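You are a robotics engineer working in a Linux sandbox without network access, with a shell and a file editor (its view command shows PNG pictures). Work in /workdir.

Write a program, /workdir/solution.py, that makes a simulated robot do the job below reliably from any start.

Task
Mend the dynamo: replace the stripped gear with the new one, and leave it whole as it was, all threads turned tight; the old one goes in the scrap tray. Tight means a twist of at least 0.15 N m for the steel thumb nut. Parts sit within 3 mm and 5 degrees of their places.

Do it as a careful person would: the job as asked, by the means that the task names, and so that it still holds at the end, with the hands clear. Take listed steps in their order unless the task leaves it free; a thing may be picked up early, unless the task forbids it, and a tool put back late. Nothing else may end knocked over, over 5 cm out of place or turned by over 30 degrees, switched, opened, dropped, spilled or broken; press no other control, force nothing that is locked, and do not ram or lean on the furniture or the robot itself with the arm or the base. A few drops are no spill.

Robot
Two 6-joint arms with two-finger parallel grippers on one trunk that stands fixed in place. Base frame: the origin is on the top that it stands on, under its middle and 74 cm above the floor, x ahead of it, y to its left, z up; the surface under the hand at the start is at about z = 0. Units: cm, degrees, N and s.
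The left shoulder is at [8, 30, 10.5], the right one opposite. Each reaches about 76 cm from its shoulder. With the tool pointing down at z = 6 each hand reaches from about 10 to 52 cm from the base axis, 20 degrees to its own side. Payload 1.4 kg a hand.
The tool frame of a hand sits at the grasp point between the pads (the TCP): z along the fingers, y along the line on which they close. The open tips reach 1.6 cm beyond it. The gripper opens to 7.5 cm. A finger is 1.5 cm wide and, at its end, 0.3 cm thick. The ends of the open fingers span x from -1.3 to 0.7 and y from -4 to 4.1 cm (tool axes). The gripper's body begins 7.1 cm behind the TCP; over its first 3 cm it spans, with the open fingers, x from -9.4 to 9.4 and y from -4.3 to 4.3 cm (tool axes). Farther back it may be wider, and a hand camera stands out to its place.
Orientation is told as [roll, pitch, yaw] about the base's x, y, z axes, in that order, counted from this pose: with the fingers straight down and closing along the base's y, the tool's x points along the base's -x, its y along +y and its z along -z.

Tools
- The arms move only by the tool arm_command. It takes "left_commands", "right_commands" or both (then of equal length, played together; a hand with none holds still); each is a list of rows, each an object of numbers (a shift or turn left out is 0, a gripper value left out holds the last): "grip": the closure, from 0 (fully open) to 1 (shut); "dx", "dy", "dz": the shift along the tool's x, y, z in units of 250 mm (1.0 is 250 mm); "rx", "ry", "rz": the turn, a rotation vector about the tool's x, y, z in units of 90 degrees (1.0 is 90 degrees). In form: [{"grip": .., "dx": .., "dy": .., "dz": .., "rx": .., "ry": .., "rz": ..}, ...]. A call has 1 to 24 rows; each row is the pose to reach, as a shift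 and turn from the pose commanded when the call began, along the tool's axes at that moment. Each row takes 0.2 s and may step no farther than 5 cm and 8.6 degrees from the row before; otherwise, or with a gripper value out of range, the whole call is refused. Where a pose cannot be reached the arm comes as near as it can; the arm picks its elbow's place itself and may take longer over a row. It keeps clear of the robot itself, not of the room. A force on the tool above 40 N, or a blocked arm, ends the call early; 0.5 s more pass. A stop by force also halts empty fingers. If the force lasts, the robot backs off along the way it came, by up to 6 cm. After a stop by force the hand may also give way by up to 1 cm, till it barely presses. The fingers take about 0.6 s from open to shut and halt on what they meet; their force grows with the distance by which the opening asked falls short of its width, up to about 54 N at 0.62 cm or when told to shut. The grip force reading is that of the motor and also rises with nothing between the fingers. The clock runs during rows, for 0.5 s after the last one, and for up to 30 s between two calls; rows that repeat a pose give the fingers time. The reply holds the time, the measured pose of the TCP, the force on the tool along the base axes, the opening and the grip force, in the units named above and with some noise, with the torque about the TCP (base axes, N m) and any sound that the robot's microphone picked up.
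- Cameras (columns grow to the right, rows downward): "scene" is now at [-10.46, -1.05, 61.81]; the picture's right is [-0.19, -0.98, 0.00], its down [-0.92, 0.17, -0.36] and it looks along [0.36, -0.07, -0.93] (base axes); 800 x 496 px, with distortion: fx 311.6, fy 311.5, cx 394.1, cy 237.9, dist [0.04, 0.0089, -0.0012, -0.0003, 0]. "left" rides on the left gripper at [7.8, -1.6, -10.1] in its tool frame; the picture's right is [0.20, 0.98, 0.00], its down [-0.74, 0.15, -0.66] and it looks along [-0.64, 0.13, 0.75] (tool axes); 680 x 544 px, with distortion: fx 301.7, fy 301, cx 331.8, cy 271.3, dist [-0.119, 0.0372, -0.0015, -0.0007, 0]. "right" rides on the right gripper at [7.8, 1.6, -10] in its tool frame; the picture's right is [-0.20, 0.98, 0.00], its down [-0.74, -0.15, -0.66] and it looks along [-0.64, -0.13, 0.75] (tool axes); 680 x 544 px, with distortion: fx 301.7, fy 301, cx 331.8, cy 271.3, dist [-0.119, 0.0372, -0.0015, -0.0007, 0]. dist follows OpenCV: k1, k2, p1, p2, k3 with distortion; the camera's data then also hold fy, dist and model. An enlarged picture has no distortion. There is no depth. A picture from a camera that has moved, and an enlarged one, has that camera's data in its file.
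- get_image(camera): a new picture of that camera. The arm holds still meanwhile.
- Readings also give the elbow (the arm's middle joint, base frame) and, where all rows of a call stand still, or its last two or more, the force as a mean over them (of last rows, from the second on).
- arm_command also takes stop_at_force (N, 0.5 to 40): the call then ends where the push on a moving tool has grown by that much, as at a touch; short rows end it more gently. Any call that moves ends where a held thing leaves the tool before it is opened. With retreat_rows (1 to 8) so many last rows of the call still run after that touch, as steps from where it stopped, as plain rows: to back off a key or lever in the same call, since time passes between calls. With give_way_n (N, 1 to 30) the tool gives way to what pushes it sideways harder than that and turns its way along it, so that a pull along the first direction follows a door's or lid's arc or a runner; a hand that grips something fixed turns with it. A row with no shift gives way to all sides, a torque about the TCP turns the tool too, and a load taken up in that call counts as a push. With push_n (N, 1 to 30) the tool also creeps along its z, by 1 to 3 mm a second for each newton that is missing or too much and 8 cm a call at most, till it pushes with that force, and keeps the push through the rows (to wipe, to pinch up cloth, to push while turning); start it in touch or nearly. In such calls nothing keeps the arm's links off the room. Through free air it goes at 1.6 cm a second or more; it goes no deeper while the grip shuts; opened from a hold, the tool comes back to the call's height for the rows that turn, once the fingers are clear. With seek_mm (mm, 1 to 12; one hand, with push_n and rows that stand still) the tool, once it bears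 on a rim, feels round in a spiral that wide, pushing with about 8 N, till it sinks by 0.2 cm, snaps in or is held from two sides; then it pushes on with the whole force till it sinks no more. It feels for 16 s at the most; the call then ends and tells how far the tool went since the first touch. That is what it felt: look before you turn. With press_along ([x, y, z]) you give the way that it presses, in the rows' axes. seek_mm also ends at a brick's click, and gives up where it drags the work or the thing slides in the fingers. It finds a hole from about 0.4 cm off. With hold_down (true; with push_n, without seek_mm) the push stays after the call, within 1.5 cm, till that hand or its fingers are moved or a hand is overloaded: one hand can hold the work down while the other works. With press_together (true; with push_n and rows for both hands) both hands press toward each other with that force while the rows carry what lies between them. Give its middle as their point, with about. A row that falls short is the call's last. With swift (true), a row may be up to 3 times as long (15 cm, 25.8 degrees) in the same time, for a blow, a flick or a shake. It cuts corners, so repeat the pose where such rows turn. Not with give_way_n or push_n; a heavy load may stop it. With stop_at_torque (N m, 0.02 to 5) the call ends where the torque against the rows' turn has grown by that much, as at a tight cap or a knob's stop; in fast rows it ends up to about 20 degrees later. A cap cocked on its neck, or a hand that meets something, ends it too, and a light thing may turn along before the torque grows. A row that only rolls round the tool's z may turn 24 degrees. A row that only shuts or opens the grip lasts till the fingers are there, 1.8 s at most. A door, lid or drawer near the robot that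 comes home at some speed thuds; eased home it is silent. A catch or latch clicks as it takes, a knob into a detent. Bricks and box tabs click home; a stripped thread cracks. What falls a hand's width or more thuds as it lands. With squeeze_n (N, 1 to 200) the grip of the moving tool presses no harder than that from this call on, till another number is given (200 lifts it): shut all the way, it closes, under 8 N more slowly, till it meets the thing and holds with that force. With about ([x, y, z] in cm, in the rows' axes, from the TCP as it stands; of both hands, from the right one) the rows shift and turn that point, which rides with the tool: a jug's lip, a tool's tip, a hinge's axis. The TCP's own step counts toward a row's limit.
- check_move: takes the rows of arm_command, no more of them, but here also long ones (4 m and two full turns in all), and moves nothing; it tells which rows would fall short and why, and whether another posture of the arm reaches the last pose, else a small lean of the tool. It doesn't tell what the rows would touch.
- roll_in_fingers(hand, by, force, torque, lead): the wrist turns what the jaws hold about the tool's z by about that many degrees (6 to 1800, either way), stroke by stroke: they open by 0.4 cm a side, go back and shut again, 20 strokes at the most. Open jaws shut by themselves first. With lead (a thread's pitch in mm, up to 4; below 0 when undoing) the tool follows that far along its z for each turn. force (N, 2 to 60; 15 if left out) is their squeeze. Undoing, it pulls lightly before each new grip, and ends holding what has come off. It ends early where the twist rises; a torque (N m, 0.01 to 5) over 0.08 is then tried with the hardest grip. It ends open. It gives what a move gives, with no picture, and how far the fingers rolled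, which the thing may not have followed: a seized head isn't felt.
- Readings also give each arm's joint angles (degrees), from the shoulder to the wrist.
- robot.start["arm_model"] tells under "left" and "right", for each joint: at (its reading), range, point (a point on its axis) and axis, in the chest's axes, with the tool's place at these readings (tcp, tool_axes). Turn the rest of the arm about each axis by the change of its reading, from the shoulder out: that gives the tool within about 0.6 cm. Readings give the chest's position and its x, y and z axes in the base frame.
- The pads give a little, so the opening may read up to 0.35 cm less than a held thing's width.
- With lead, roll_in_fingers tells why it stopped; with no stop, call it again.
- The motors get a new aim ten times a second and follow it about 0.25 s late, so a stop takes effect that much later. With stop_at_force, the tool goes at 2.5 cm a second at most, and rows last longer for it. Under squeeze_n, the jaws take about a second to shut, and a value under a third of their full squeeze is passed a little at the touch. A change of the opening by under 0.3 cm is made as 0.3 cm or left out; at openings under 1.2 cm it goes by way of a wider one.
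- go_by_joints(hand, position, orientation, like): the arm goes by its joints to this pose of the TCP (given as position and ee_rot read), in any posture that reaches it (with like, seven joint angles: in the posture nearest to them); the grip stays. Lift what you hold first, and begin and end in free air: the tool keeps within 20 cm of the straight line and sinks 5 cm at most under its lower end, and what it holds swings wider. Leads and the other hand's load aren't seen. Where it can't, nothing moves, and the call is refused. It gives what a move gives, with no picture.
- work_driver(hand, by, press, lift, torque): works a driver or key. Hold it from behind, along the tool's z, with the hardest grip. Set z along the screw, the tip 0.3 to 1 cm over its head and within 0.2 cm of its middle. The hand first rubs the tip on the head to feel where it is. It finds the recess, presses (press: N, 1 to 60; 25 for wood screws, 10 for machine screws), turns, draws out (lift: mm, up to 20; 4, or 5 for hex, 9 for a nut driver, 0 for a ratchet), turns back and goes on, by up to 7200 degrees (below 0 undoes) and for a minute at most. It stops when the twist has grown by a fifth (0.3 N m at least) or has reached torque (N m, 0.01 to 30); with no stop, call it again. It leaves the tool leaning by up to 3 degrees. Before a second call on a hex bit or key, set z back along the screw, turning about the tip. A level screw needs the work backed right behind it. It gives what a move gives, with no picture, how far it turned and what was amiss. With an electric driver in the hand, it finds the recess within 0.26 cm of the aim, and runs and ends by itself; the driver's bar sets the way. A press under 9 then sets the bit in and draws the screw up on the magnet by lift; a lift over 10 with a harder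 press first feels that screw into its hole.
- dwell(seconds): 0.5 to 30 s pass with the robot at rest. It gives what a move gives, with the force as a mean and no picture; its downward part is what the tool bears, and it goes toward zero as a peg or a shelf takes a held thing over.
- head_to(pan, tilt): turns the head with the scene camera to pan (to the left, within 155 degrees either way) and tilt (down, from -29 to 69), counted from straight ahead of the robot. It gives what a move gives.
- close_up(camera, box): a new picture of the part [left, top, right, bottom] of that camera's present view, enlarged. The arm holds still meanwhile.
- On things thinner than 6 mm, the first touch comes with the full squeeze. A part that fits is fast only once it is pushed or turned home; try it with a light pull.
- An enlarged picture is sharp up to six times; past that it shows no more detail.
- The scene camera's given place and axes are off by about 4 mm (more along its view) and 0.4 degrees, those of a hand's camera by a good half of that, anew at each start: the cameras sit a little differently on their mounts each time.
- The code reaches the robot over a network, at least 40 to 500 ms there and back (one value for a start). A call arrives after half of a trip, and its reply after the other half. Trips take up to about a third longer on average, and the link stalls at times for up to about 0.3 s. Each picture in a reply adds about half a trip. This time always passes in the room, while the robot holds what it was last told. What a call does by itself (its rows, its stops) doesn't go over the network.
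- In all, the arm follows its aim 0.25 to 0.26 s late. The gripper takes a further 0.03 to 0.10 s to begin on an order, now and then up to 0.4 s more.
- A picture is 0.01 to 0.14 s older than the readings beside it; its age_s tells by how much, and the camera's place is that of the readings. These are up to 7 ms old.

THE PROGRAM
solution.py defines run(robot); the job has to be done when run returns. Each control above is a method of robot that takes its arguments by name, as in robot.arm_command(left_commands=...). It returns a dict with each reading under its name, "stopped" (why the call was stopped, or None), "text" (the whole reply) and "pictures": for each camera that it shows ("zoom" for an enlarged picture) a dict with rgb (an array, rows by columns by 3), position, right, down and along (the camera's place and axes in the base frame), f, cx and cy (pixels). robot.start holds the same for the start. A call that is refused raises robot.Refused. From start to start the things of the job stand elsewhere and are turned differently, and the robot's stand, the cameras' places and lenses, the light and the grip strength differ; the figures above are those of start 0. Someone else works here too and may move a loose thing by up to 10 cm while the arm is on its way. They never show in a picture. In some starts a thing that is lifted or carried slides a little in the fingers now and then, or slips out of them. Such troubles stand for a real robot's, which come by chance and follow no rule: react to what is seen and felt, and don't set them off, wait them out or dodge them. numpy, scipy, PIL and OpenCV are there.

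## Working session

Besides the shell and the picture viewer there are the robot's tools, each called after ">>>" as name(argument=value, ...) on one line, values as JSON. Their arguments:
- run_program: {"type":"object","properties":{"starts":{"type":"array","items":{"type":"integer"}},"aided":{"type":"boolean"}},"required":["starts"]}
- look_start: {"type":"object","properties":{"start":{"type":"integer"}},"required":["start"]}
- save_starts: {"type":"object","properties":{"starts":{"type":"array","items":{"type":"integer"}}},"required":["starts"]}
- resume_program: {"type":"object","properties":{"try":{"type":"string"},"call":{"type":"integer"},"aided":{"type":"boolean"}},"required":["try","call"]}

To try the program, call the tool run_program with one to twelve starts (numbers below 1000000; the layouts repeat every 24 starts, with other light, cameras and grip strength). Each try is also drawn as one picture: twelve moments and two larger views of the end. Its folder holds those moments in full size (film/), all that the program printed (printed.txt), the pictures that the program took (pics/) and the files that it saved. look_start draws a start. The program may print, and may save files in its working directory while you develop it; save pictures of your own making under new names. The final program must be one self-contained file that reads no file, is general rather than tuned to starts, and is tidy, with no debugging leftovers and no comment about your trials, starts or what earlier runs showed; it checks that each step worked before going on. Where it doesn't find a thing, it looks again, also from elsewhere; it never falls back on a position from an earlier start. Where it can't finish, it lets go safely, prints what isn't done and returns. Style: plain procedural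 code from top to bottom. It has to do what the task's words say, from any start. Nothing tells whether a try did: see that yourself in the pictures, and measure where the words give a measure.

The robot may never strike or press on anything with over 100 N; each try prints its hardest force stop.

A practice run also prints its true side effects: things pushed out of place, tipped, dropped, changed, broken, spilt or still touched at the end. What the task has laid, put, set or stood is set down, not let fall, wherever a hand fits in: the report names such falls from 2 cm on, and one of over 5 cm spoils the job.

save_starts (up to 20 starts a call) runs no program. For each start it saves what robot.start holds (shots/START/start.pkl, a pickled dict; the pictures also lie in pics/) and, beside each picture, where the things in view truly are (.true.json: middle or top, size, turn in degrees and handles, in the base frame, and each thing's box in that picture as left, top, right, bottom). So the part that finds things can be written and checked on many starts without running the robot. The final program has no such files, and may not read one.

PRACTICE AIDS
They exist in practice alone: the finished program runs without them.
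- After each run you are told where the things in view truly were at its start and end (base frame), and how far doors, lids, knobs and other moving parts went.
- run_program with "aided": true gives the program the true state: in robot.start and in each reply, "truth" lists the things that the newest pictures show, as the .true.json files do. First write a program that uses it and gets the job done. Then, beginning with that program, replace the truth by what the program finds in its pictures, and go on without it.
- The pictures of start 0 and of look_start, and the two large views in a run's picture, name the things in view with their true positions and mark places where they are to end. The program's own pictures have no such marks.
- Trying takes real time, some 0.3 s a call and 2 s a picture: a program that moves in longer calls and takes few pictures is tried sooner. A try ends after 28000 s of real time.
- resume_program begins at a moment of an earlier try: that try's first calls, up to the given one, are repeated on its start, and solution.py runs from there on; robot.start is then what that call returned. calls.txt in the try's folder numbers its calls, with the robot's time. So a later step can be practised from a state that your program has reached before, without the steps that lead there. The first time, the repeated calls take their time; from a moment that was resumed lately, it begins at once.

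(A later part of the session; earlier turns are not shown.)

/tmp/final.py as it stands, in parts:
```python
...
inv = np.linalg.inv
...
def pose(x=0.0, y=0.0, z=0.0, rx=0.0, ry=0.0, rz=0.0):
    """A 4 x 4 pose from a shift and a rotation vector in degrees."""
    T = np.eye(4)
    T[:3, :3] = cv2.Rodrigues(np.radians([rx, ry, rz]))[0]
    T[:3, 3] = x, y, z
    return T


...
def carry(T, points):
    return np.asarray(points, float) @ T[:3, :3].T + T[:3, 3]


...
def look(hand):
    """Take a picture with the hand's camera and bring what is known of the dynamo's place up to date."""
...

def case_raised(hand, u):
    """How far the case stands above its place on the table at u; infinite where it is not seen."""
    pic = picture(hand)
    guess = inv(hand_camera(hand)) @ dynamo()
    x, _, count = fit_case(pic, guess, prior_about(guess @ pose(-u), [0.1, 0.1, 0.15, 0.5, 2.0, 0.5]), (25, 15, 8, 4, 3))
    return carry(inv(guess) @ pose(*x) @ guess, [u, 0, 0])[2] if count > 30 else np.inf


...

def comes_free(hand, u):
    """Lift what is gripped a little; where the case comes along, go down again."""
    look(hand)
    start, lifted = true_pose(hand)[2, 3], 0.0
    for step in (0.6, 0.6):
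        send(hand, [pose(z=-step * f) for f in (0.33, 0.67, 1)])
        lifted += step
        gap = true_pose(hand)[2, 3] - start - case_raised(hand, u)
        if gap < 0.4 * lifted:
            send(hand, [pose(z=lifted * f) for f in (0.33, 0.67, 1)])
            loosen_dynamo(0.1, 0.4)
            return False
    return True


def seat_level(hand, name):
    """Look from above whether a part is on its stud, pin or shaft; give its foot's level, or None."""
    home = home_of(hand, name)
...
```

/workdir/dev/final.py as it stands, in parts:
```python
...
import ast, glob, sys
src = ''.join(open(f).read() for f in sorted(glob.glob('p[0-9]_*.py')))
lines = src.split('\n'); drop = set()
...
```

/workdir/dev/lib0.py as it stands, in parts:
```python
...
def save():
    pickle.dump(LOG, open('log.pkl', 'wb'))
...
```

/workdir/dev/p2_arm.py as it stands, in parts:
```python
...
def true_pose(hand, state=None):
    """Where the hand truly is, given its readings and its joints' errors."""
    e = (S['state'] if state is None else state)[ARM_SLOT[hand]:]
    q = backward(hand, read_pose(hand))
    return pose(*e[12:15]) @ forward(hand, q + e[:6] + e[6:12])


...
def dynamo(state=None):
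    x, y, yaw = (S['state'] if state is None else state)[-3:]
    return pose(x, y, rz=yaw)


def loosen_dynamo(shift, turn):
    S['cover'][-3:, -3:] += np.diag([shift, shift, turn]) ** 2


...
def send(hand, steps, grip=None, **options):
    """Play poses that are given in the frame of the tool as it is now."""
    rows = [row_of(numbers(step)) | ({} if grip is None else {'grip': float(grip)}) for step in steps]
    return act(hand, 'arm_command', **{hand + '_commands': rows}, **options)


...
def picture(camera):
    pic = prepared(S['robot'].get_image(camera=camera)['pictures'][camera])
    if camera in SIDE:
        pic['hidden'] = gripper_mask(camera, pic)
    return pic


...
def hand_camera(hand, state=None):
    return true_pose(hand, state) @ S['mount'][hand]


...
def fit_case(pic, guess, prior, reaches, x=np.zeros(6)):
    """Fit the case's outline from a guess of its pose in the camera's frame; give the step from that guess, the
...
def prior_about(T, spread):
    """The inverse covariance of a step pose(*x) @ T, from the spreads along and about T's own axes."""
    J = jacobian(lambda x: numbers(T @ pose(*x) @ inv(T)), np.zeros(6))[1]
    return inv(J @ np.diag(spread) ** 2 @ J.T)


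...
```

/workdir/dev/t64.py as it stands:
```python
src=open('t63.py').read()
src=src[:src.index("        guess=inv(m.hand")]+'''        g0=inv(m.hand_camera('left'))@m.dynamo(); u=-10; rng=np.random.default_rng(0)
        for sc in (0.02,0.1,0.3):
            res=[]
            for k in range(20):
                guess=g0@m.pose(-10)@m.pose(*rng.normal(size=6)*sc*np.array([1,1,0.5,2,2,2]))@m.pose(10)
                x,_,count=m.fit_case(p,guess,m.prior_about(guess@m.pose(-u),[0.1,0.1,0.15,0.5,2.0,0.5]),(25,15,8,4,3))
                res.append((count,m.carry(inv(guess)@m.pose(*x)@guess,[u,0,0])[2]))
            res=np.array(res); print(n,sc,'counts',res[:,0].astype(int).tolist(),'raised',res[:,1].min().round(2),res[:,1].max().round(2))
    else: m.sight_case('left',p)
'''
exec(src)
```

```bash
cd /workdir/dev; grep -n "def case_raised" -A8 p3_*.py p2_arm.py | head -14; python3 - <<'E'
import glob
for p in glob.glob('p[0-9]_*.py'):
    s=open(p).read(); t=s
    if 'def case_raised(hand, u):' in s:
        i=s.index('def case_raised(hand, u):'); j=s.index('\n\n\n',i)
        s=s[:i]+'''def case_raised(hand, u, slack=1):
    """How far the case stands above its place on the table at u; infinite where it is not seen."""
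    pic = picture(hand)
    guess = inv(hand_camera(hand)) @ dynamo()
    prior = prior_about(guess @ pose(-u), slack * np.array([0.1, 0.1, 0.15, 0.5, 2.0, 0.5]))
    x, _, count = fit_case(pic, guess, prior, (25, 15, 8, 4, 3))
    return carry(inv(guess) @ pose(*x) @ guess, [u, 0, 0])[2] if count > 30 else np.inf'''+s[j:]
    if 'def comes_free(hand, u):' in s:
        i=s.index('def comes_free(hand, u):'); j=s.index('\n\n\n',i)
        s=s[:i]+'''def comes_free(hand, u):
    """Lift what is gripped a little; unless the case is seen to stay behind, go down again."""
    look(hand)
    start, free = true_pose(hand)[2, 3], False
    for lifted in (0.6, 1.2):
        send(hand, [pose(z=-0.6 * f) for f in (0.33, 0.67, 1)])
        raised = case_raised(hand, u)
        if raised == np.inf:
            raised = case_raised(hand, u, 5)
        if raised < np.inf:
            free = true_pose(hand)[2, 3] - start - raised > 0.4 * lifted
            if not free:
                break
    if not free:
        send(hand, [pose(z=lifted * f) for f in (0.33, 0.67, 1)])
        loosen_dynamo(0.1, 0.4)
    return free'''+s[j:]
    if s!=t: open(p,'w').write(s); print('changed',p)
E
python3 final.py; diff old/solution_052.py ../solution.py
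sed -e 's/m.prior_about(guess@m.pose(-u),\[0.1,0.1,0.15,0.5,2.0,0.5\]),(25,15,8,4,3))$/m.prior_about(guess@m.pose(-u),5*np.array([0.1,0.1,0.15,0.5,2.0,0.5])),(25,15,8,4,3))/' -e 's/(0.02,0.1,0.3)/(0.1,0.3)/' t64.py > t66.py; python3 t66.py ../solution.py
```

```text
p3_find.py:121:def case_raised(hand, u):
p3_find.py-122-    """How far the case stands above its place on the table at u; infinite where it is not seen."""
p3_find.py-123-    pic = picture(hand)
p3_find.py-124-    guess = inv(hand_camera(hand)) @ dynamo()
p3_find.py-125-    x, _, count = fit_case(pic, guess, prior_about(guess @ pose(-u), [0.1, 0.1, 0.15, 0.5, 2.0, 0.5]), (25, 15, 8, 4, 3))
p3_find.py-126-    trace('raised', count, carry(inv(guess) @ pose(*x) @ guess, [u, 0, 0]).round(2))
p3_find.py-127-    return carry(inv(guess) @ pose(*x) @ guess, [u, 0, 0])[2] if count > 30 else np.inf
p3_find.py-128-
p3_find.py-129-
changed p3_find.py
changed p4_handle.py
unused top ['run']
1867 lines; longest 124 ; over 130: []
662c662
< def case_raised(hand, u):
---
> def case_raised(hand, u, slack=1):
666c666,667
<     x, _, count = fit_case(pic, guess, prior_about(guess @ pose(-u), [0.1, 0.1, 0.15, 0.5, 2.0, 0.5]), (25, 15, 8, 4, 3))
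---
>     prior = prior_about(guess @ pose(-u), slack * np.array([0.1, 0.1, 0.15, 0.5, 2.0, 0.5]))
>     x, _, count = fit_case(pic, guess, prior, (25, 15, 8, 4, 3))
1476c1477
<     """Lift what is gripped a little; where the case comes along, go down again."""
---
>     """Lift what is gripped a little; unless the case is seen to stay behind, go down again."""
1478,1487c1479,1492
<     start, lifted = true_pose(hand)[2, 3], 0.0
<     for step in (0.6, 0.6):
<         send(hand, [pose(z=-step * f) for f in (0.33, 0.67, 1)])
<         lifted += step
<         gap = true_pose(hand)[2, 3] - start - case_raised(hand, u)
<         if gap < 0.4 * lifted:
<             send(hand, [pose(z=lifted * f) for f in (0.33, 0.67, 1)])
<             loosen_dynamo(0.1, 0.4)
<             return False
<     return True
---
>     start, free = true_pose(hand)[2, 3], False
>     for lifted in (0.6, 1.2):
>         send(hand, [pose(z=-0.6 * f) for f in (0.33, 0.67, 1)])
>         raised = case_raised(hand, u)
>         if raised == np.inf:
>             raised = case_raised(hand, u, 5)
>         if raised < np.inf:
>             free = true_pose(hand)[2, 3] - start - raised > 0.4 * lifted
>             if not free:
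>                 break
>     if not free:
>         send(hand, [pose(z=lifted * f) for f in (0.33, 0.67, 1)])
>         loosen_dynamo(0.1, 0.4)
>     return free
116 0.1 counts [67, 67, 67, 68, 69, 68, 68, 69, 69, 66, 67, 68, 68, 67, 68, 70, 67, 67, 67, 68] raised -0.07 0.09
116 0.3 counts [69, 68, 65, 68, 69, 67, 68, 67, 70, 68, 70, 67, 69, 67, 68, 67, 66, 70, 67, 67] raised -0.25 0.31
118 0.1 counts [71, 68, 71, 70, 70, 70, 71, 71, 70, 70, 71, 70, 72, 71, 70, 69, 71, 72, 71, 68] raised -0.05 0.11
118 0.3 counts [71, 69, 71, 71, 70, 71, 71, 71, 72, 70, 70, 70, 70, 69, 70, 71, 70, 70, 72, 71] raised -0.23 0.33
129 0.1 counts [69, 69, 69, 69, 69, 69, 69, 69, 69, 69, 69, 69, 70, 69, 69, 69, 69, 70, 69, 69] raised -0.04 0.12
129 0.3 counts [69, 69, 70, 69, 69, 69, 69, 70, 70, 69, 69, 69, 69, 70, 69, 70, 70, 69, 70, 69] raised -0.22 0.35
131 0.1 counts [70, 72, 71, 71, 71, 71, 69, 72, 71, 70, 71, 71, 70, 69, 70, 69, 71, 69, 70, 71] raised -0.06 0.1
131 0.3 counts [71, 72, 71, 71, 72, 72, 72, 71, 71, 72, 71, 71, 72, 70, 71, 69, 71, 72, 72, 71] raised -0.23 0.33
```

View /workdir/runs/052_start2022/film.png

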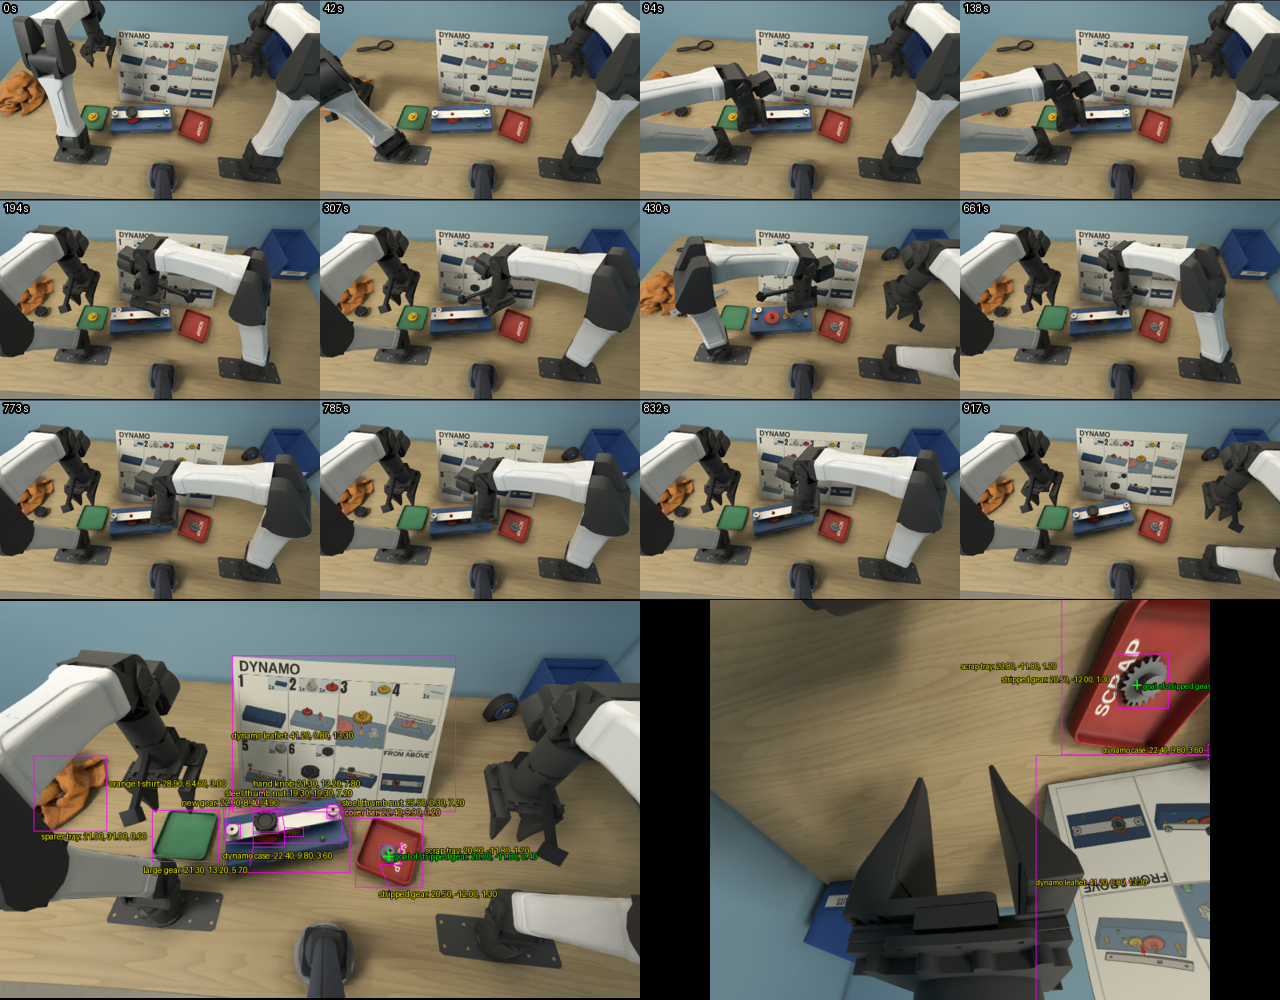

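>>> run_program(starts=[3022,3006,3001,3003,3010,3012,3015,3018,3020,3023])

```text
start 3022: the program ran to its end; ended at 835 s after 538 calls; force stops 0; side effects: none; picture: runs/054_start3022/film.png
truly, at the start (base frame, cm): dynamo case middle [22.0, 10.7, 3.6], turned -85.0 degrees; large gear middle [21.7, 14.2, 5.7], turned -85.0 degrees; new gear middle [21.0, 31.0, 1.3], turned 90.0 degrees; cover bar middle [22.0, 10.7, 6.2], turned -85.0 degrees; steel thumb nut middle [21.1, 20.7, 7.2], turned -85.0 degrees; steel thumb nut middle [22.9, 0.8, 7.2], turned -85.0 degrees; hand knob middle [21.7, 14.2, 7.8], turned -85.0 degrees; stripped gear middle [22.3, 9.2, 4.9], turned -76.0 degrees; scrap tray inside top [17.7, -11.4, 0.4], turned -156.0 degrees; spares tray middle [21.0, 31.0, 0.6], turned -90.0 degrees; dynamo leaflet middle [40.2, 6.4, 13.3], turned -90.0 degrees; tape measure middle [65.0, -43.0, 3.3], turned -70.0 degrees; scrap tray middle [17.7, -11.4, 1.2], turned -156.0 degrees; orange t-shirt middle [28.9, 64.7, 3.1], its own corners (two of the hem, then the upper outer ends) [[32.1, 65.8, 0.9], [29.5, 66.5, 0.1], [23.1, 73.3, 0.1], [31.6, 54.7, 0.2]], the middle of its top edge [24.5, 63.0, 0.2], 21% lying open; offcut bin middle [62.0, -58.0, 6.3], turned -90.0 degrees
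truly, at the end (base frame, cm): dynamo case middle [21.6, 11.2, 3.6], turned -82.0 degrees; large gear middle [21.2, 14.6, 5.7], turned -82.0 degrees; new gear middle [21.8, 9.6, 4.9], turned -37.0 degrees; cover bar middle [21.6, 11.1, 6.2], turned -82.0 degrees; steel thumb nut middle [20.3, 21.1, 7.2], turned -41.0 degrees; steel thumb nut middle [23.0, 1.3, 7.2], turned 73.0 degrees; hand knob middle [21.2, 14.6, 7.8], turned -82.0 degrees; stripped gear middle [17.3, -12.1, 1.3], turned -132.0 degrees; scrap tray inside top [17.7, -11.4, 0.4], turned -156.0 degrees; spares tray middle [21.0, 31.0, 0.6], turned -90.0 degrees; scrap tray middle [17.7, -11.4, 1.2], turned -156.0 degrees; dynamo leaflet middle [40.2, 6.4, 13.3], turned -90.0 degrees; orange t-shirt middle [28.9, 64.7, 3.0], its own corners (two of the hem, then the upper outer ends) [[32.1, 65.8, 0.9], [29.5, 66.5, 0.1], [23.1, 73.3, 0.1], [31.6, 54.7, 0.2]], the middle of its top edge [24.5, 63.0, 0.2], 21% lying open
The dynamo is mended, and the stripped gear lies in the scrap tray.

start 3006: the program ran to its end; ended at 907 s after 539 calls; force stops 0; side effects: none; picture: runs/054_start3006/film.png
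truly, at the start (base frame, cm): dynamo case middle [21.3, 10.0, 3.6], turned -83.0 degrees; large gear middle [20.9, 13.4, 5.7], turned -83.0 degrees; new gear middle [21.0, 31.0, 1.3], turned 90.0 degrees; cover bar middle [21.3, 10.0, 6.2], turned -83.0 degrees; steel thumb nut middle [20.1, 19.9, 7.2], turned -83.0 degrees; steel thumb nut middle [22.5, 0.0, 7.2], turned -83.0 degrees; hand knob middle [20.9, 13.4, 7.8], turned -83.0 degrees; stripped gear middle [21.6, 8.5, 4.9], turned -74.0 degrees; scrap tray inside top [20.8, -11.8, 0.4], turned 162.0 degrees; spares tray middle [21.0, 31.0, 0.6], turned -90.0 degrees; scrap tray middle [20.8, -11.8, 1.2], turned 162.0 degrees; dynamo leaflet middle [40.1, 0.8, 13.3], turned -90.0 degrees; tape measure middle [65.0, -43.0, 3.3], turned -70.0 degrees; offcut bin middle [62.0, -58.0, 6.3], turned -90.0 degrees; orange t-shirt middle [28.9, 64.7, 3.1], its own corners (two of the hem, then the upper outer ends) [[32.1, 65.8, 0.9], [29.5, 66.5, 0.1], [23.1, 73.3, 0.1], [31.6, 54.7, 0.2]], the middle of its top edge [24.5, 63.0, 0.2], 21% lying open; magnifying glass middle [63.0, 66.0, 0.9], turned -65.0 degrees
truly, at the end (base frame, cm): dynamo case middle [20.9, 10.2, 3.6], turned -79.0 degrees; large gear middle [20.2, 13.7, 5.7], turned -79.0 degrees; new gear middle [21.2, 8.7, 4.9], turned -35.0 degrees; cover bar middle [20.8, 10.3, 6.2], turned -79.0 degrees; steel thumb nut middle [19.0, 20.1, 7.2], turned -36.0 degrees; steel thumb nut middle [22.7, 0.4, 7.2], turned 75.0 degrees; hand knob middle [20.2, 13.7, 7.8], turned -79.0 degrees; stripped gear middle [20.1, -12.0, 1.3], turned -139.0 degrees; scrap tray inside top [20.8, -11.8, 0.4], turned 162.0 degrees; spares tray middle [21.0, 31.0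, 0.6], turned -90.0 degrees; scrap tray middle [20.8, -11.8, 1.2], turned 162.0 degrees; dynamo leaflet middle [40.1, 0.8, 13.3], turned -90.0 degrees; orange t-shirt middle [28.9, 64.7, 3.0], its own corners (two of the hem, then the upper outer ends) [[32.1, 65.8, 0.9], [29.5, 66.5, 0.1], [23.1, 73.3, 0.1], [31.6, 54.7, 0.2]], the middle of its top edge [24.5, 63.0, 0.2], 21% lying open
The dynamo is mended, and the stripped gear lies in the scrap tray.

start 3001: the program ran to its end; ended at 1159 s after 588 calls; force stops 0; side effects: none; picture: runs/054_start3001/film.png
truly, at the start (base frame, cm): dynamo case middle [20.4, 4.7, 3.6], turned -101.0 degrees; large gear middle [21.1, 8.1, 5.7], turned -101.0 degrees; new gear middle [21.0, 31.0, 1.3], turned 90.0 degrees; cover bar middle [20.4, 4.7, 6.2], turned -101.0 degrees; steel thumb nut middle [22.2, 14.5, 7.2], turned -101.0 degrees; steel thumb nut middle [18.6, -5.2, 7.2], turned -101.0 degrees; hand knob middle [21.1, 8.1, 7.8], turned -101.0 degrees; stripped gear middle [20.3, 3.1, 4.9], turned -92.0 degrees; scrap tray inside top [21.9, -17.4, 0.4], turned -88.0 degrees; spares tray middle [21.0, 31.0, 0.6], turned -90.0 degrees; scrap tray middle [21.9, -17.4, 1.2], turned -88.0 degrees; orange t-shirt middle [28.9, 64.7, 3.1], its own corners (two of the hem, then the upper outer ends) [[32.1, 65.8, 0.9], [29.5, 66.5, 0.1], [23.1, 73.3, 0.1], [31.6, 54.7, 0.2]], the middle of its top edge [24.5, 63.0, 0.2], 21% lying open; dynamo leaflet middle [39.6, 11.8, 13.3], turned -89.0 degrees; tape measure middle [65.0, -43.0, 3.3], turned -70.0 degrees; magnifying glass middle [63.0, 66.0, 0.9], turned -65.0 degrees; offcut bin middle [62.0, -58.0, 6.3], turned -90.0 degrees
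truly, at the end (base frame, cm): dynamo case middle [19.7, 5.2, 3.6], turned -94.0 degrees; large gear middle [20.0, 8.7, 5.7], turned -94.0 degrees; new gear middle [19.7, 3.7, 4.9], turned -66.0 degrees; cover bar middle [19.7, 5.2, 6.2], turned -94.0 degrees; steel thumb nut middle [20.4, 15.2, 7.2], turned -134.0 degrees; steel thumb nut middle [19.1, -4.8, 7.2], turned 97.0 degrees; hand knob middle [20.0, 8.7, 7.8], turned -94.0 degrees; stripped gear middle [21.7, -18.2, 1.3], turned -154.0 degrees; scrap tray inside top [21.9, -17.4, 0.4], turned -88.0 degrees; spares tray middle [21.0, 31.0, 0.6], turned -90.0 degrees; scrap tray middle [21.9, -17.4, 1.2], turned -88.0 degrees; dynamo leaflet middle [39.6, 11.8, 13.3], turned -89.0 degrees; orange t-shirt middle [28.9, 64.6, 3.0], its own corners (two of the hem, then the upper outer ends) [[32.1, 65.8, 0.9], [29.5, 66.5, 0.1], [23.1, 73.3, 0.1], [31.6, 54.7, 0.2]], the middle of its top edge [24.5, 63.0, 0.2], 21% lying open
The dynamo is mended, and the stripped gear lies in the scrap tray.

start 3003: the program ran to its end; ended at 965 s after 577 calls; force stops 0; side effects: none; picture: runs/054_start3003/film.png
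truly, at the start (base frame, cm): dynamo case middle [17.7, 8.6, 3.6], turned -104.0 degrees; large gear middle [18.5, 12.0, 5.7], turned -104.0 degrees; new gear middle [21.0, 31.0, 1.3], turned 90.0 degrees; cover bar middle [17.7, 8.6, 6.2], turned -104.0 degrees; steel thumb nut middle [20.0, 18.4, 7.2], turned -104.0 degrees; steel thumb nut middle [15.3, -1.1, 7.2], turned -104.0 degrees; hand knob middle [18.5, 12.0, 7.8], turned -104.0 degrees; stripped gear middle [17.4, 7.1, 4.9], turned -95.0 degrees; scrap tray inside top [22.5, -14.9, 0.4], turned -89.0 degrees; spares tray middle [21.0, 31.0, 0.6], turned -90.0 degrees; scrap tray middle [22.5, -14.9, 1.2], turned -89.0 degrees; dynamo leaflet middle [40.6, 1.8, 13.3], turned -93.0 degrees; tape measure middle [65.0, -43.0, 3.3], turned -70.0 degrees; offcut bin middle [62.0, -58.0, 6.3], turned -90.0 degrees; orange t-shirt middle [28.9, 64.7, 3.1], its own corners (two of the hem, then the upper outer ends) [[32.1, 65.8, 0.9], [29.5, 66.5, 0.1], [23.1, 73.3, 0.1], [31.6, 54.7, 0.2]], the middle of its top edge [24.5, 63.0, 0.2], 21% lying open; magnifying glass middle [63.0, 66.0, 0.9], turned -65.0 degrees
truly, at the end (base frame, cm): dynamo case middle [17.2, 9.2, 3.6], turned -101.0 degrees; large gear middle [17.9, 12.6, 5.7], turned -101.0 degrees; new gear middle [16.9, 7.7, 4.9], turned -55.0 degrees; cover bar middle [17.2, 9.2, 6.2], turned -102.0 degrees; steel thumb nut middle [19.1, 19.0, 7.2], turned -56.0 degrees; steel thumb nut middle [15.2, -0.6, 7.2], turned 70.0 degrees; hand knob middle [17.9, 12.6, 7.8], turned -102.0 degrees; stripped gear middle [22.2, -15.3, 1.3], turned -148.0 degrees; scrap tray inside top [22.5, -14.9, 0.4], turned -89.0 degrees; spares tray middle [21.0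, 31.0, 0.6], turned -90.0 degrees; scrap tray middle [22.5, -14.9, 1.2], turned -89.0 degrees; dynamo leaflet middle [40.6, 1.8, 13.3], turned -93.0 degrees; orange t-shirt middle [28.9, 64.6, 3.0], its own corners (two of the hem, then the upper outer ends) [[32.1, 65.8, 0.9], [29.5, 66.5, 0.1], [23.1, 73.3, 0.1], [31.6, 54.7, 0.2]], the middle of its top edge [24.5, 63.0, 0.2], 21% lying open
The dynamo is mended, and the stripped gear lies in the scrap tray.

start 3010: the program ran to its end; ended at 924 s after 564 calls; force stops 0; side effects: none; picture: runs/054_start3010/film.png
truly, at the start (base frame, cm): dynamo case middle [15.4, 5.3, 3.6], turned -72.0 degrees; large gear middle [14.3, 8.6, 5.7], turned -72.0 degrees; new gear middle [21.0, 31.0, 1.3], turned 90.0 degrees; cover bar middle [15.4, 5.3, 6.2], turned -72.0 degrees; steel thumb nut middle [12.2, 14.8, 7.2], turned -72.0 degrees; steel thumb nut middle [18.5, -4.2, 7.2], turned -72.0 degrees; hand knob middle [14.3, 8.6, 7.8], turned -72.0 degrees; stripped gear middle [16.0, 3.9, 4.9], turned -63.0 degrees; scrap tray inside top [22.8, -20.7, 0.4], turned -91.0 degrees; spares tray middle [21.0, 31.0, 0.6], turned -90.0 degrees; scrap tray middle [22.8, -20.7, 1.2], turned -91.0 degrees; dynamo leaflet middle [39.8, -1.9, 13.3], turned -90.0 degrees; tape measure middle [65.0, -43.0, 3.3], turned -70.0 degrees; offcut bin middle [62.0, -58.0, 6.3], turned -90.0 degrees; orange t-shirt middle [28.9, 64.7, 3.1], its own corners (two of the hem, then the upper outer ends) [[32.1, 65.8, 0.9], [29.5, 66.5, 0.1], [23.1, 73.3, 0.1], [31.6, 54.7, 0.2]], the middle of its top edge [24.5, 63.0, 0.2], 21% lying open; magnifying glass middle [63.0, 66.0, 0.9], turned -65.0 degrees
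truly, at the end (base frame, cm): dynamo case middle [15.4, 5.6, 3.6], turned -73.0 degrees; large gear middle [14.4, 8.9, 5.7], turned -73.0 degrees; new gear middle [15.8, 4.1, 4.9], turned -29.0 degrees; cover bar middle [15.3, 5.6, 6.2], turned -73.0 degrees; steel thumb nut middle [12.5, 15.1, 7.2], turned 5.0 degrees; steel thumb nut middle [18.2, -4.0, 7.2], turned 113.0 degrees; hand knob middle [14.4, 8.9, 7.8], turned -73.0 degrees; stripped gear middle [22.5, -21.2, 1.3], turned -162.0 degrees; scrap tray inside top [22.8, -20.7, 0.4], turned -91.0 degrees; spares tray middle [21.0, 31.0, 0.6], turned -90.0 degrees; scrap tray middle [22.8, -20.7, 1.2], turned -91.0 degrees; dynamo leaflet middle [39.8, -1.9, 13.3], turned -90.0 degrees; orange t-shirt middle [28.9, 64.7, 3.0], its own corners (two of the hem, then the upper outer ends) [[32.1, 65.8, 0.9], [29.5, 66.5, 0.1], [23.1, 73.3, 0.1], [31.6, 54.7, 0.2]], the middle of its top edge [24.5, 63.0, 0.2], 21% lying open
the nut has slipped out of the left hand
The dynamo is mended, and the stripped gear lies in the scrap tray.

start 3012: the program ran to its end; ended at 842 s after 533 calls; force stops 0; side effects: none; picture: runs/054_start3012/film.png
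truly, at the start (base frame, cm): dynamo case middle [19.4, 9.1, 3.6], turned -79.0 degrees; large gear middle [18.7, 12.5, 5.7], turned -79.0 degrees; new gear middle [21.0, 31.0, 1.3], turned 90.0 degrees; cover bar middle [19.4, 9.1, 6.2], turned -79.0 degrees; steel thumb nut middle [17.4, 18.9, 7.2], turned -79.0 degrees; steel thumb nut middle [21.4, -0.7, 7.2], turned -79.0 degrees; hand knob middle [18.7, 12.5, 7.8], turned -79.0 degrees; stripped gear middle [19.8, 7.6, 4.9], turned -70.0 degrees; scrap tray inside top [21.0, -20.3, 0.4], turned -79.0 degrees; spares tray middle [21.0, 31.0, 0.6], turned -90.0 degrees; scrap tray middle [21.0, -20.3, 1.2], turned -79.0 degrees; dynamo leaflet middle [39.9, 7.3, 13.3], turned -90.0 degrees; tape measure middle [65.0, -43.0, 3.3], turned -70.0 degrees; orange t-shirt middle [28.9, 64.7, 3.1], its own corners (two of the hem, then the upper outer ends) [[32.1, 65.8, 0.9], [29.5, 66.5, 0.1], [23.1, 73.3, 0.1], [31.6, 54.7, 0.2]], the middle of its top edge [24.5, 63.0, 0.2], 21% lying open; offcut bin middle [62.0, -58.0, 6.3], turned -90.0 degrees
truly, at the end (base frame, cm): dynamo case middle [19.0, 9.2, 3.6], turned -78.0 degrees; large gear middle [18.3, 12.6, 5.7], turned -78.0 degrees; new gear middle [19.3, 7.7, 4.9], turned -33.0 degrees; cover bar middle [18.9, 9.3, 6.2], turned -79.0 degrees; steel thumb nut middle [17.0, 19.0, 7.2], turned -25.0 degrees; steel thumb nut middle [21.0, -0.6, 7.2], turned 81.0 degrees; hand knob middle [18.3, 12.6, 7.8], turned -78.0 degrees; stripped gear middle [20.4, -20.9, 1.3], turned 156.0 degrees; scrap tray inside top [21.0, -20.3, 0.4], turned -79.0 degrees; spares tray middle [21.0, 31.0, 0.6], turned -90.0 degrees; scrap tray middle [21.0, -20.3, 1.2],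 turned -79.0 degrees; dynamo leaflet middle [39.9, 7.3, 13.3], turned -90.0 degrees; orange t-shirt middle [28.9, 64.7, 3.1], its own corners (two of the hem, then the upper outer ends) [[32.1, 65.8, 0.9], [29.5, 66.5, 0.1], [23.1, 73.3, 0.1], [31.6, 54.7, 0.2]], the middle of its top edge [24.5, 63.0, 0.2], 21% lying open
The dynamo is mended, and the stripped gear lies in the scrap tray.

start 3015: the program ran to its end; ended at 1052 s after 602 calls; force stops 0; side effects: none; picture: runs/054_start3015/film.png
truly, at the start (base frame, cm): dynamo case middle [14.6, 8.0, 3.6], turned -93.0 degrees; large gear middle [14.8, 11.5, 5.7], turned -93.0 degrees; new gear middle [21.0, 36.0, 1.3], turned 90.0 degrees; cover bar middle [14.6, 8.0, 6.2], turned -93.0 degrees; steel thumb nut middle [15.2, 17.9, 7.2], turned -93.0 degrees; steel thumb nut middle [14.1, -2.0, 7.2], turned -93.0 degrees; hand knob middle [14.8, 11.5, 7.8], turned -93.0 degrees; stripped gear middle [14.7, 6.4, 4.9], turned -84.0 degrees; scrap tray inside top [21.0, -12.5, 0.4], turned -90.0 degrees; spares tray middle [21.0, 36.0, 0.6], turned -90.0 degrees; dynamo leaflet middle [40.1, 7.4, 13.3], turned -95.0 degrees; tape measure middle [65.0, -38.0, 3.3], turned -70.0 degrees; scrap tray middle [21.0, -12.5, 1.2], turned -90.0 degrees; offcut bin middle [62.0, -53.0, 6.3], turned -90.0 degrees; orange t-shirt middle [28.9, 69.7, 3.1], its own corners (two of the hem, then the upper outer ends) [[32.1, 70.8, 0.9], [29.5, 71.5, 0.1], [23.1, 78.3, 0.1], [31.6, 59.7, 0.2]], the middle of its top edge [24.5, 68.0, 0.2], 21% lying open
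truly, at the end (base frame, cm): dynamo case middle [15.1, 8.5, 3.6], turned -95.0 degrees; large gear middle [15.4, 12.0, 5.7], turned -95.0 degrees; new gear middle [14.9, 6.9, 4.9], turned -68.0 degrees; cover bar middle [15.1, 8.4, 6.2], turned -95.0 degrees; steel thumb nut middle [16.0, 18.4, 7.2], turned -53.0 degrees; steel thumb nut middle [14.2, -1.5, 7.2], turned 88.0 degrees; hand knob middle [15.4, 12.0, 7.8], turned -95.0 degrees; stripped gear middle [20.9, -13.1, 1.3], turned -142.0 degrees; scrap tray inside top [21.0, -12.5, 0.4], turned -90.0 degrees; spares tray middle [21.0, 36.0, 0.6], turned -90.0 degrees; scrap tray middle [21.0, -12.5, 1.2], turned -90.0 degrees; dynamo leaflet middle [40.1, 7.4, 13.3], turned -95.0 degrees; orange t-shirt middle [28.9, 69.7, 3.1], its own corners (two of the hem, then the upper outer ends) [[32.1, 70.8, 0.9], [29.5, 71.5, 0.1], [23.1, 78.3, 0.1], [31.6, 59.7, 0.2]], the middle of its top edge [24.5, 68.0, 0.2], 21% lying open
The dynamo is mended, and the stripped gear lies in the scrap tray.

start 3018: the program ran to its end; ended at 917 s after 562 calls; force stops 0; side effects: none; picture: runs/054_start3018/film.png
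truly, at the start (base frame, cm): dynamo case middle [20.0, 9.0, 3.6], turned -97.0 degrees; large gear middle [20.4, 12.5, 5.7], turned -97.0 degrees; new gear middle [21.0, 31.0, 1.3], turned 90.0 degrees; cover bar middle [20.0, 9.0, 6.2], turned -97.0 degrees; steel thumb nut middle [21.2, 18.9, 7.2], turned -97.0 degrees; steel thumb nut middle [18.8, -0.9, 7.2], turned -97.0 degrees; hand knob middle [20.4, 12.5, 7.8], turned -97.0 degrees; stripped gear middle [19.9, 7.5, 4.9], turned -88.0 degrees; scrap tray inside top [21.0, -17.5, 0.4], turned -90.0 degrees; spares tray middle [21.0, 31.0, 0.6], turned -90.0 degrees; scrap tray middle [21.0, -17.5, 1.2], turned -90.0 degrees; dynamo leaflet middle [38.5, -1.2, 13.3], turned -89.0 degrees; tape measure middle [65.0, -43.0, 3.3], turned -70.0 degrees; offcut bin middle [62.0, -58.0, 6.3], turned -90.0 degrees; orange t-shirt middle [28.9, 64.7, 3.1], its own corners (two of the hem, then the upper outer ends) [[32.1, 65.8, 0.9], [29.5, 66.5, 0.1], [23.1, 73.3, 0.1], [31.6, 54.7, 0.2]], the middle of its top edge [24.5, 63.0, 0.2], 21% lying open; magnifying glass middle [63.0, 66.0, 0.9], turned -65.0 degrees
truly, at the end (base frame, cm): dynamo case middle [19.7, 9.1, 3.6], turned -97.0 degrees; large gear middle [20.1, 12.6, 5.7], turned -97.0 degrees; new gear middle [19.5, 7.6, 4.9], turned -52.0 degrees; cover bar middle [19.7, 9.2, 6.2], turned -97.0 degrees; steel thumb nut middle [20.9, 19.1, 7.2], turned -79.0 degrees; steel thumb nut middle [18.5, -0.8, 7.2], turned 77.0 degrees; hand knob middle [20.1, 12.6, 7.8], turned -97.0 degrees; stripped gear middle [20.5, -18.2, 1.3], turned -153.0 degrees; scrap tray inside top [21.0, -17.5, 0.4], turned -90.0 degrees; spares tray middle [21.0, 31.0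, 0.6], turned -90.0 degrees; scrap tray middle [21.0, -17.5, 1.2], turned -90.0 degrees; dynamo leaflet middle [38.5, -1.2, 13.3], turned -89.0 degrees; orange t-shirt middle [28.9, 64.6, 3.0], its own corners (two of the hem, then the upper outer ends) [[32.1, 65.8, 0.9], [29.5, 66.5, 0.1], [23.1, 73.3, 0.1], [31.6, 54.7, 0.2]], the middle of its top edge [24.5, 63.0, 0.2], 21% lying open
The dynamo is mended, and the stripped gear lies in the scrap tray.

start 3020: the program ran to its end; ended at 952 s after 558 calls; force stops 0; side effects: none; picture: runs/054_start3020/film.png
truly, at the start (base frame, cm): dynamo case middle [17.7, 10.0, 3.6], turned -107.0 degrees; large gear middle [18.7, 13.3, 5.7], turned -107.0 degrees; new gear middle [21.0, 31.0, 1.3], turned 90.0 degrees; cover bar middle [17.7, 10.0, 6.2], turned -107.0 degrees; steel thumb nut middle [20.6, 19.5, 7.2], turned -107.0 degrees; steel thumb nut middle [14.7, 0.4, 7.2], turned -107.0 degrees; hand knob middle [18.7, 13.3, 7.8], turned -107.0 degrees; stripped gear middle [17.3, 8.5, 4.9], turned -98.0 degrees; scrap tray inside top [21.5, -19.7, 0.4], turned -99.0 degrees; spares tray middle [21.0, 31.0, 0.6], turned -90.0 degrees; scrap tray middle [21.5, -19.7, 1.2], turned -99.0 degrees; orange t-shirt middle [28.9, 64.7, 3.1], its own corners (two of the hem, then the upper outer ends) [[32.1, 65.8, 0.9], [29.5, 66.5, 0.1], [23.1, 73.3, 0.1], [31.6, 54.7, 0.2]], the middle of its top edge [24.5, 63.0, 0.2], 21% lying open; tape measure middle [65.0, -43.0, 3.3], turned -70.0 degrees; dynamo leaflet middle [39.6, 4.4, 13.3], turned -89.0 degrees; magnifying glass middle [63.0, 66.0, 0.9], turned -65.0 degrees; offcut bin middle [62.0, -58.0, 6.3], turned -90.0 degrees
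truly, at the end (base frame, cm): dynamo case middle [17.1, 10.4, 3.6], turned -106.0 degrees; large gear middle [18.1, 13.7, 5.7], turned -106.0 degrees; new gear middle [16.7, 8.9, 4.9], turned -61.0 degrees; cover bar middle [17.1, 10.4, 6.2], turned -106.0 degrees; steel thumb nut middle [19.9, 20.0, 7.2], turned -66.0 degrees; steel thumb nut middle [14.3, 0.8, 7.2], turned 61.0 degrees; hand knob middle [18.1, 13.7, 7.8], turned -106.0 degrees; stripped gear middle [21.0, -20.4, 1.3], turned 157.0 degrees; scrap tray inside top [21.5, -19.7, 0.4], turned -99.0 degrees; spares tray middle [21.0, 31.0, 0.6], turned -90.0 degrees; scrap tray middle [21.5, -19.7, 1.2], turned -99.0 degrees; dynamo leaflet middle [39.6, 4.4, 13.3], turned -89.0 degrees; orange t-shirt middle [28.9, 64.6, 3.0], its own corners (two of the hem, then the upper outer ends) [[32.1, 65.8, 0.9], [29.5, 66.5, 0.1], [23.1, 73.3, 0.1], [31.6, 54.7, 0.2]], the middle of its top edge [24.5, 63.0, 0.2], 21% lying open
The dynamo is mended, and the stripped gear lies in the scrap tray.

start 3023: the program ran to its end; ended at 876 s after 568 calls; force stops 0; side effects: none; picture: runs/054_start3023/film.png
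truly, at the start (base frame, cm): dynamo case middle [17.0, 4.4, 3.6], turned -65.0 degrees; large gear middle [15.5, 7.5, 5.7], turned -65.0 degrees; new gear middle [21.0, 31.0, 1.3], turned 90.0 degrees; cover bar middle [17.0, 4.4, 6.2], turned -65.0 degrees; steel thumb nut middle [12.7, 13.4, 7.2], turned -65.0 degrees; steel thumb nut middle [21.2, -4.7, 7.2], turned -65.0 degrees; hand knob middle [15.5, 7.5, 7.8], turned -65.0 degrees; stripped gear middle [17.7, 3.1, 4.9], turned -56.0 degrees; scrap tray inside top [21.1, -19.7, 0.4], turned -86.0 degrees; spares tray middle [21.0, 31.0, 0.6], turned -90.0 degrees; dynamo leaflet middle [40.1, 10.6, 13.3], turned -90.0 degrees; scrap tray middle [21.1, -19.7, 1.2], turned -86.0 degrees; tape measure middle [65.0, -43.0, 3.3], turned -70.0 degrees; offcut bin middle [62.0, -58.0, 6.3], turned -90.0 degrees; orange t-shirt middle [28.9, 64.7, 3.1], its own corners (two of the hem, then the upper outer ends) [[32.1, 65.8, 0.9], [29.5, 66.5, 0.1], [23.1, 73.3, 0.1], [31.6, 54.7, 0.2]], the middle of its top edge [24.5, 63.0, 0.2], 21% lying open
truly, at the end (base frame, cm): dynamo case middle [17.1, 4.7, 3.6], turned -67.0 degrees; large gear middle [15.7, 8.0, 5.7], turned -67.0 degrees; new gear middle [17.7, 3.3, 4.9], turned -21.0 degrees; cover bar middle [17.1, 4.7, 6.2], turned -67.0 degrees; steel thumb nut middle [13.2, 13.9, 7.2], turned -47.0 degrees; steel thumb nut middle [21.0, -4.5, 7.2], turned 114.0 degrees; hand knob middle [15.7, 8.0, 7.8], turned -67.0 degrees; stripped gear middle [20.8, -20.5, 1.3], turned 156.0 degrees; scrap tray inside top [21.1, -19.7, 0.4], turned -86.0 degrees; spares tray middle [21.0, 31.0, 0.6], turned -90.0 degrees; scrap tray middle [21.1, -19.7, 1.2], turned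 -86.0 degrees; dynamo leaflet middle [40.1, 10.6, 13.3], turned -90.0 degrees; orange t-shirt middle [28.9, 64.6, 3.0], its own corners (two of the hem, then the upper outer ends) [[32.1, 65.8, 0.9], [29.5, 66.5, 0.1], [23.1, 73.3, 0.1], [31.6, 54.7, 0.2]], the middle of its top edge [24.5, 63.0, 0.2], 21% lying open
The dynamo is mended, and the stripped gear lies in the scrap tray.
```

```bash
cd /workdir; ls -d runs/054_start*; for d in runs/054_start*; do cmp -s solution.py $d/solution.py && echo same || echo DIFF; done; python3 -m py_compile solution.py && echo compiled; wc -l solution.py; ls runs/054_start3022*/film | tail -4
python3 - <<'E'
import glob
from PIL import Image, ImageDraw
ds=sorted(glob.glob('/workdir/runs/054_start*'))
ims=[]
for d in ds:
    f=sorted(glob.glob(d+'/film/*.png'))[-1]
    im=Image.open(f).convert('RGB'); print(f,im.size)
    im.thumbnail((520,400)); ImageDraw.Draw(im).text((4,4),d.split('/')[-1],fill=(255,0,0)); ims.append(im)
w,h=ims[0].size
M=Image.new('RGB',(w*4,h*3),'white')
for i,im in enumerate(ims): M.paste(im,((i%4)*w,(i//4)*h))
M.save('/tmp/final_montage.png')
E
```

```text
runs/054_start3001
runs/054_start3003
runs/054_start3006
runs/054_start3010
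runs/054_start3012
runs/054_start3015
runs/054_start3018
runs/054_start3020
runs/054_start3022
runs/054_start3023
same
same
same
same
same
same
same
same
same
same
compiled
1866 solution.py
08_470s.png
09_653s.png
10_725s.png
11_835s.png
/workdir/runs/054_start3001/film/11_1159s.png (640, 400)
/workdir/runs/054_start3003/film/11_965s.png (640, 400)
/workdir/runs/054_start3006/film/11_907s.png (640, 400)
/workdir/runs/054_start3010/film/11_924s.png (640, 400)
/workdir/runs/054_start3012/film/11_842s.png (640, 400)
/workdir/runs/054_start3015/film/11_1052s.png (640, 400)
/workdir/runs/054_start3018/film/11_917s.png (640, 400)
/workdir/runs/054_start3020/film/11_952s.png (640, 400)
/workdir/runs/054_start3022/film/11_835s.png (640, 400)
/workdir/runs/054_start3023/film/11_876s.png (640, 400)
```

View /tmp/final_montage.png

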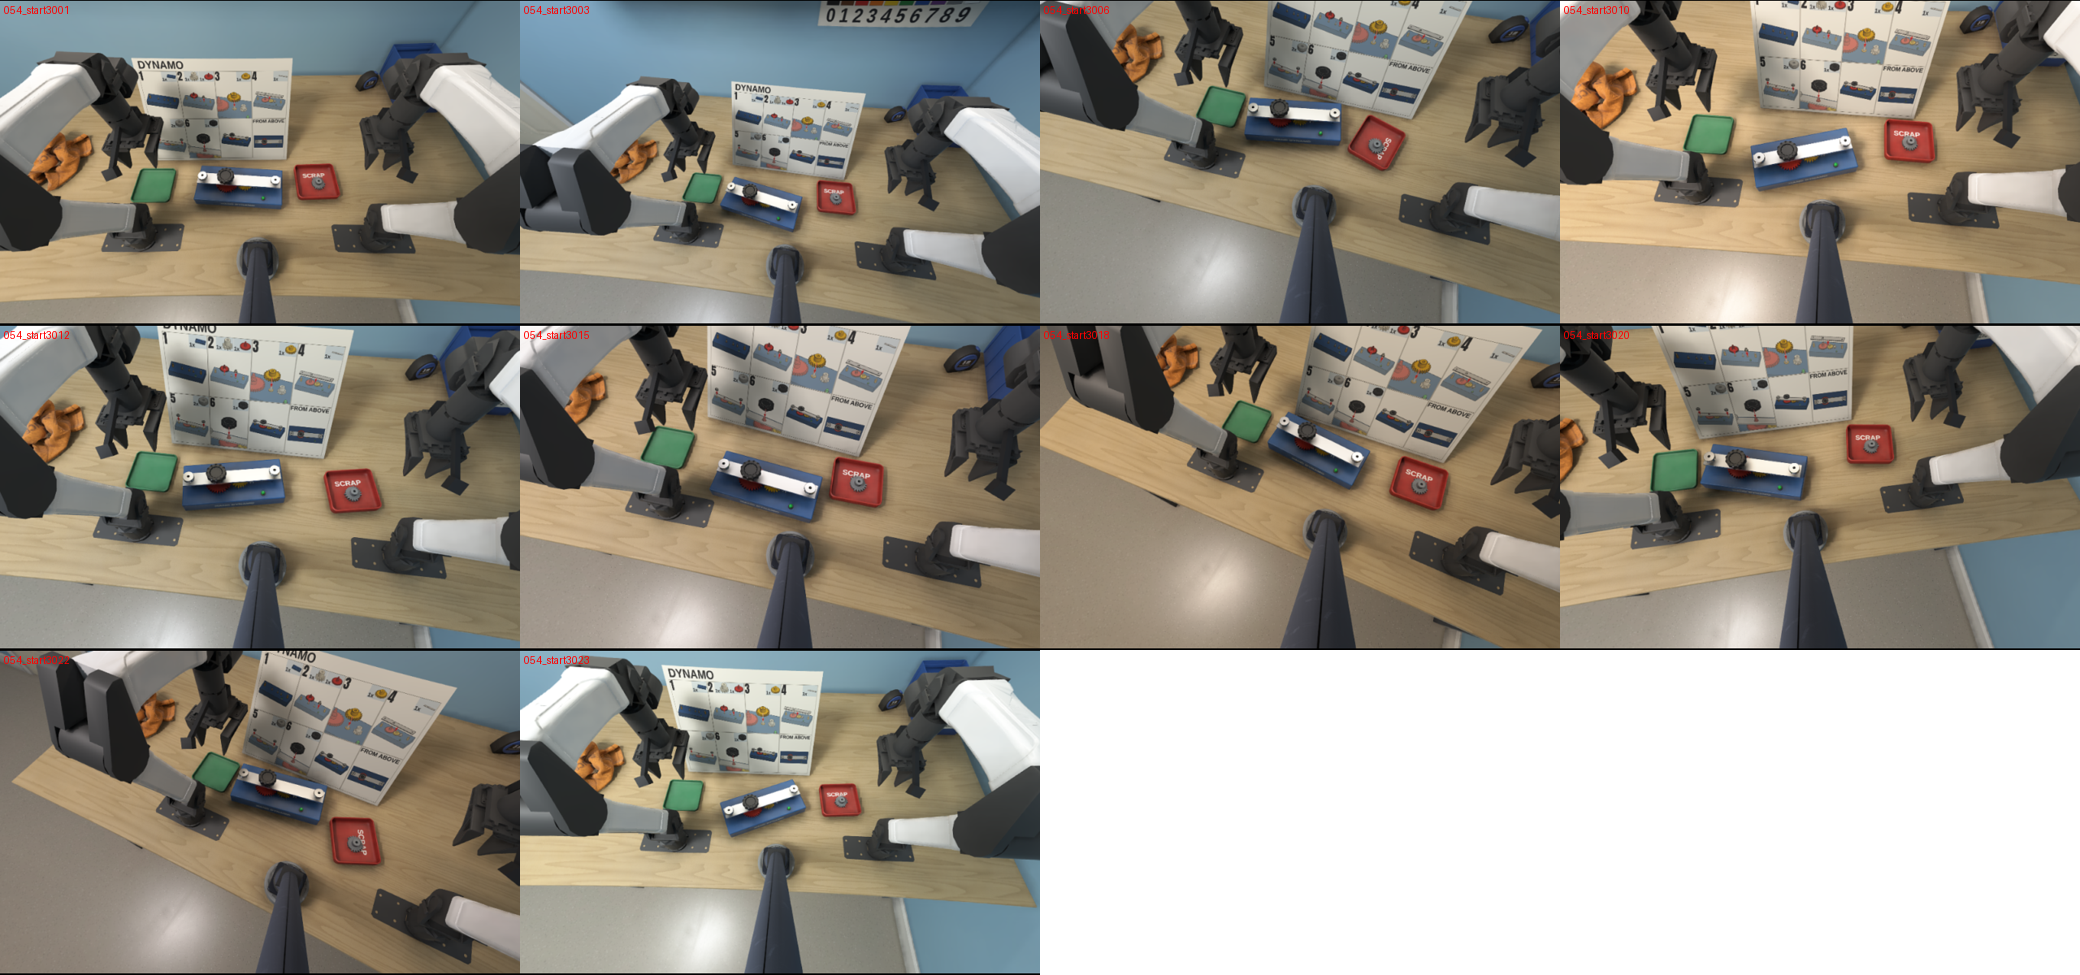

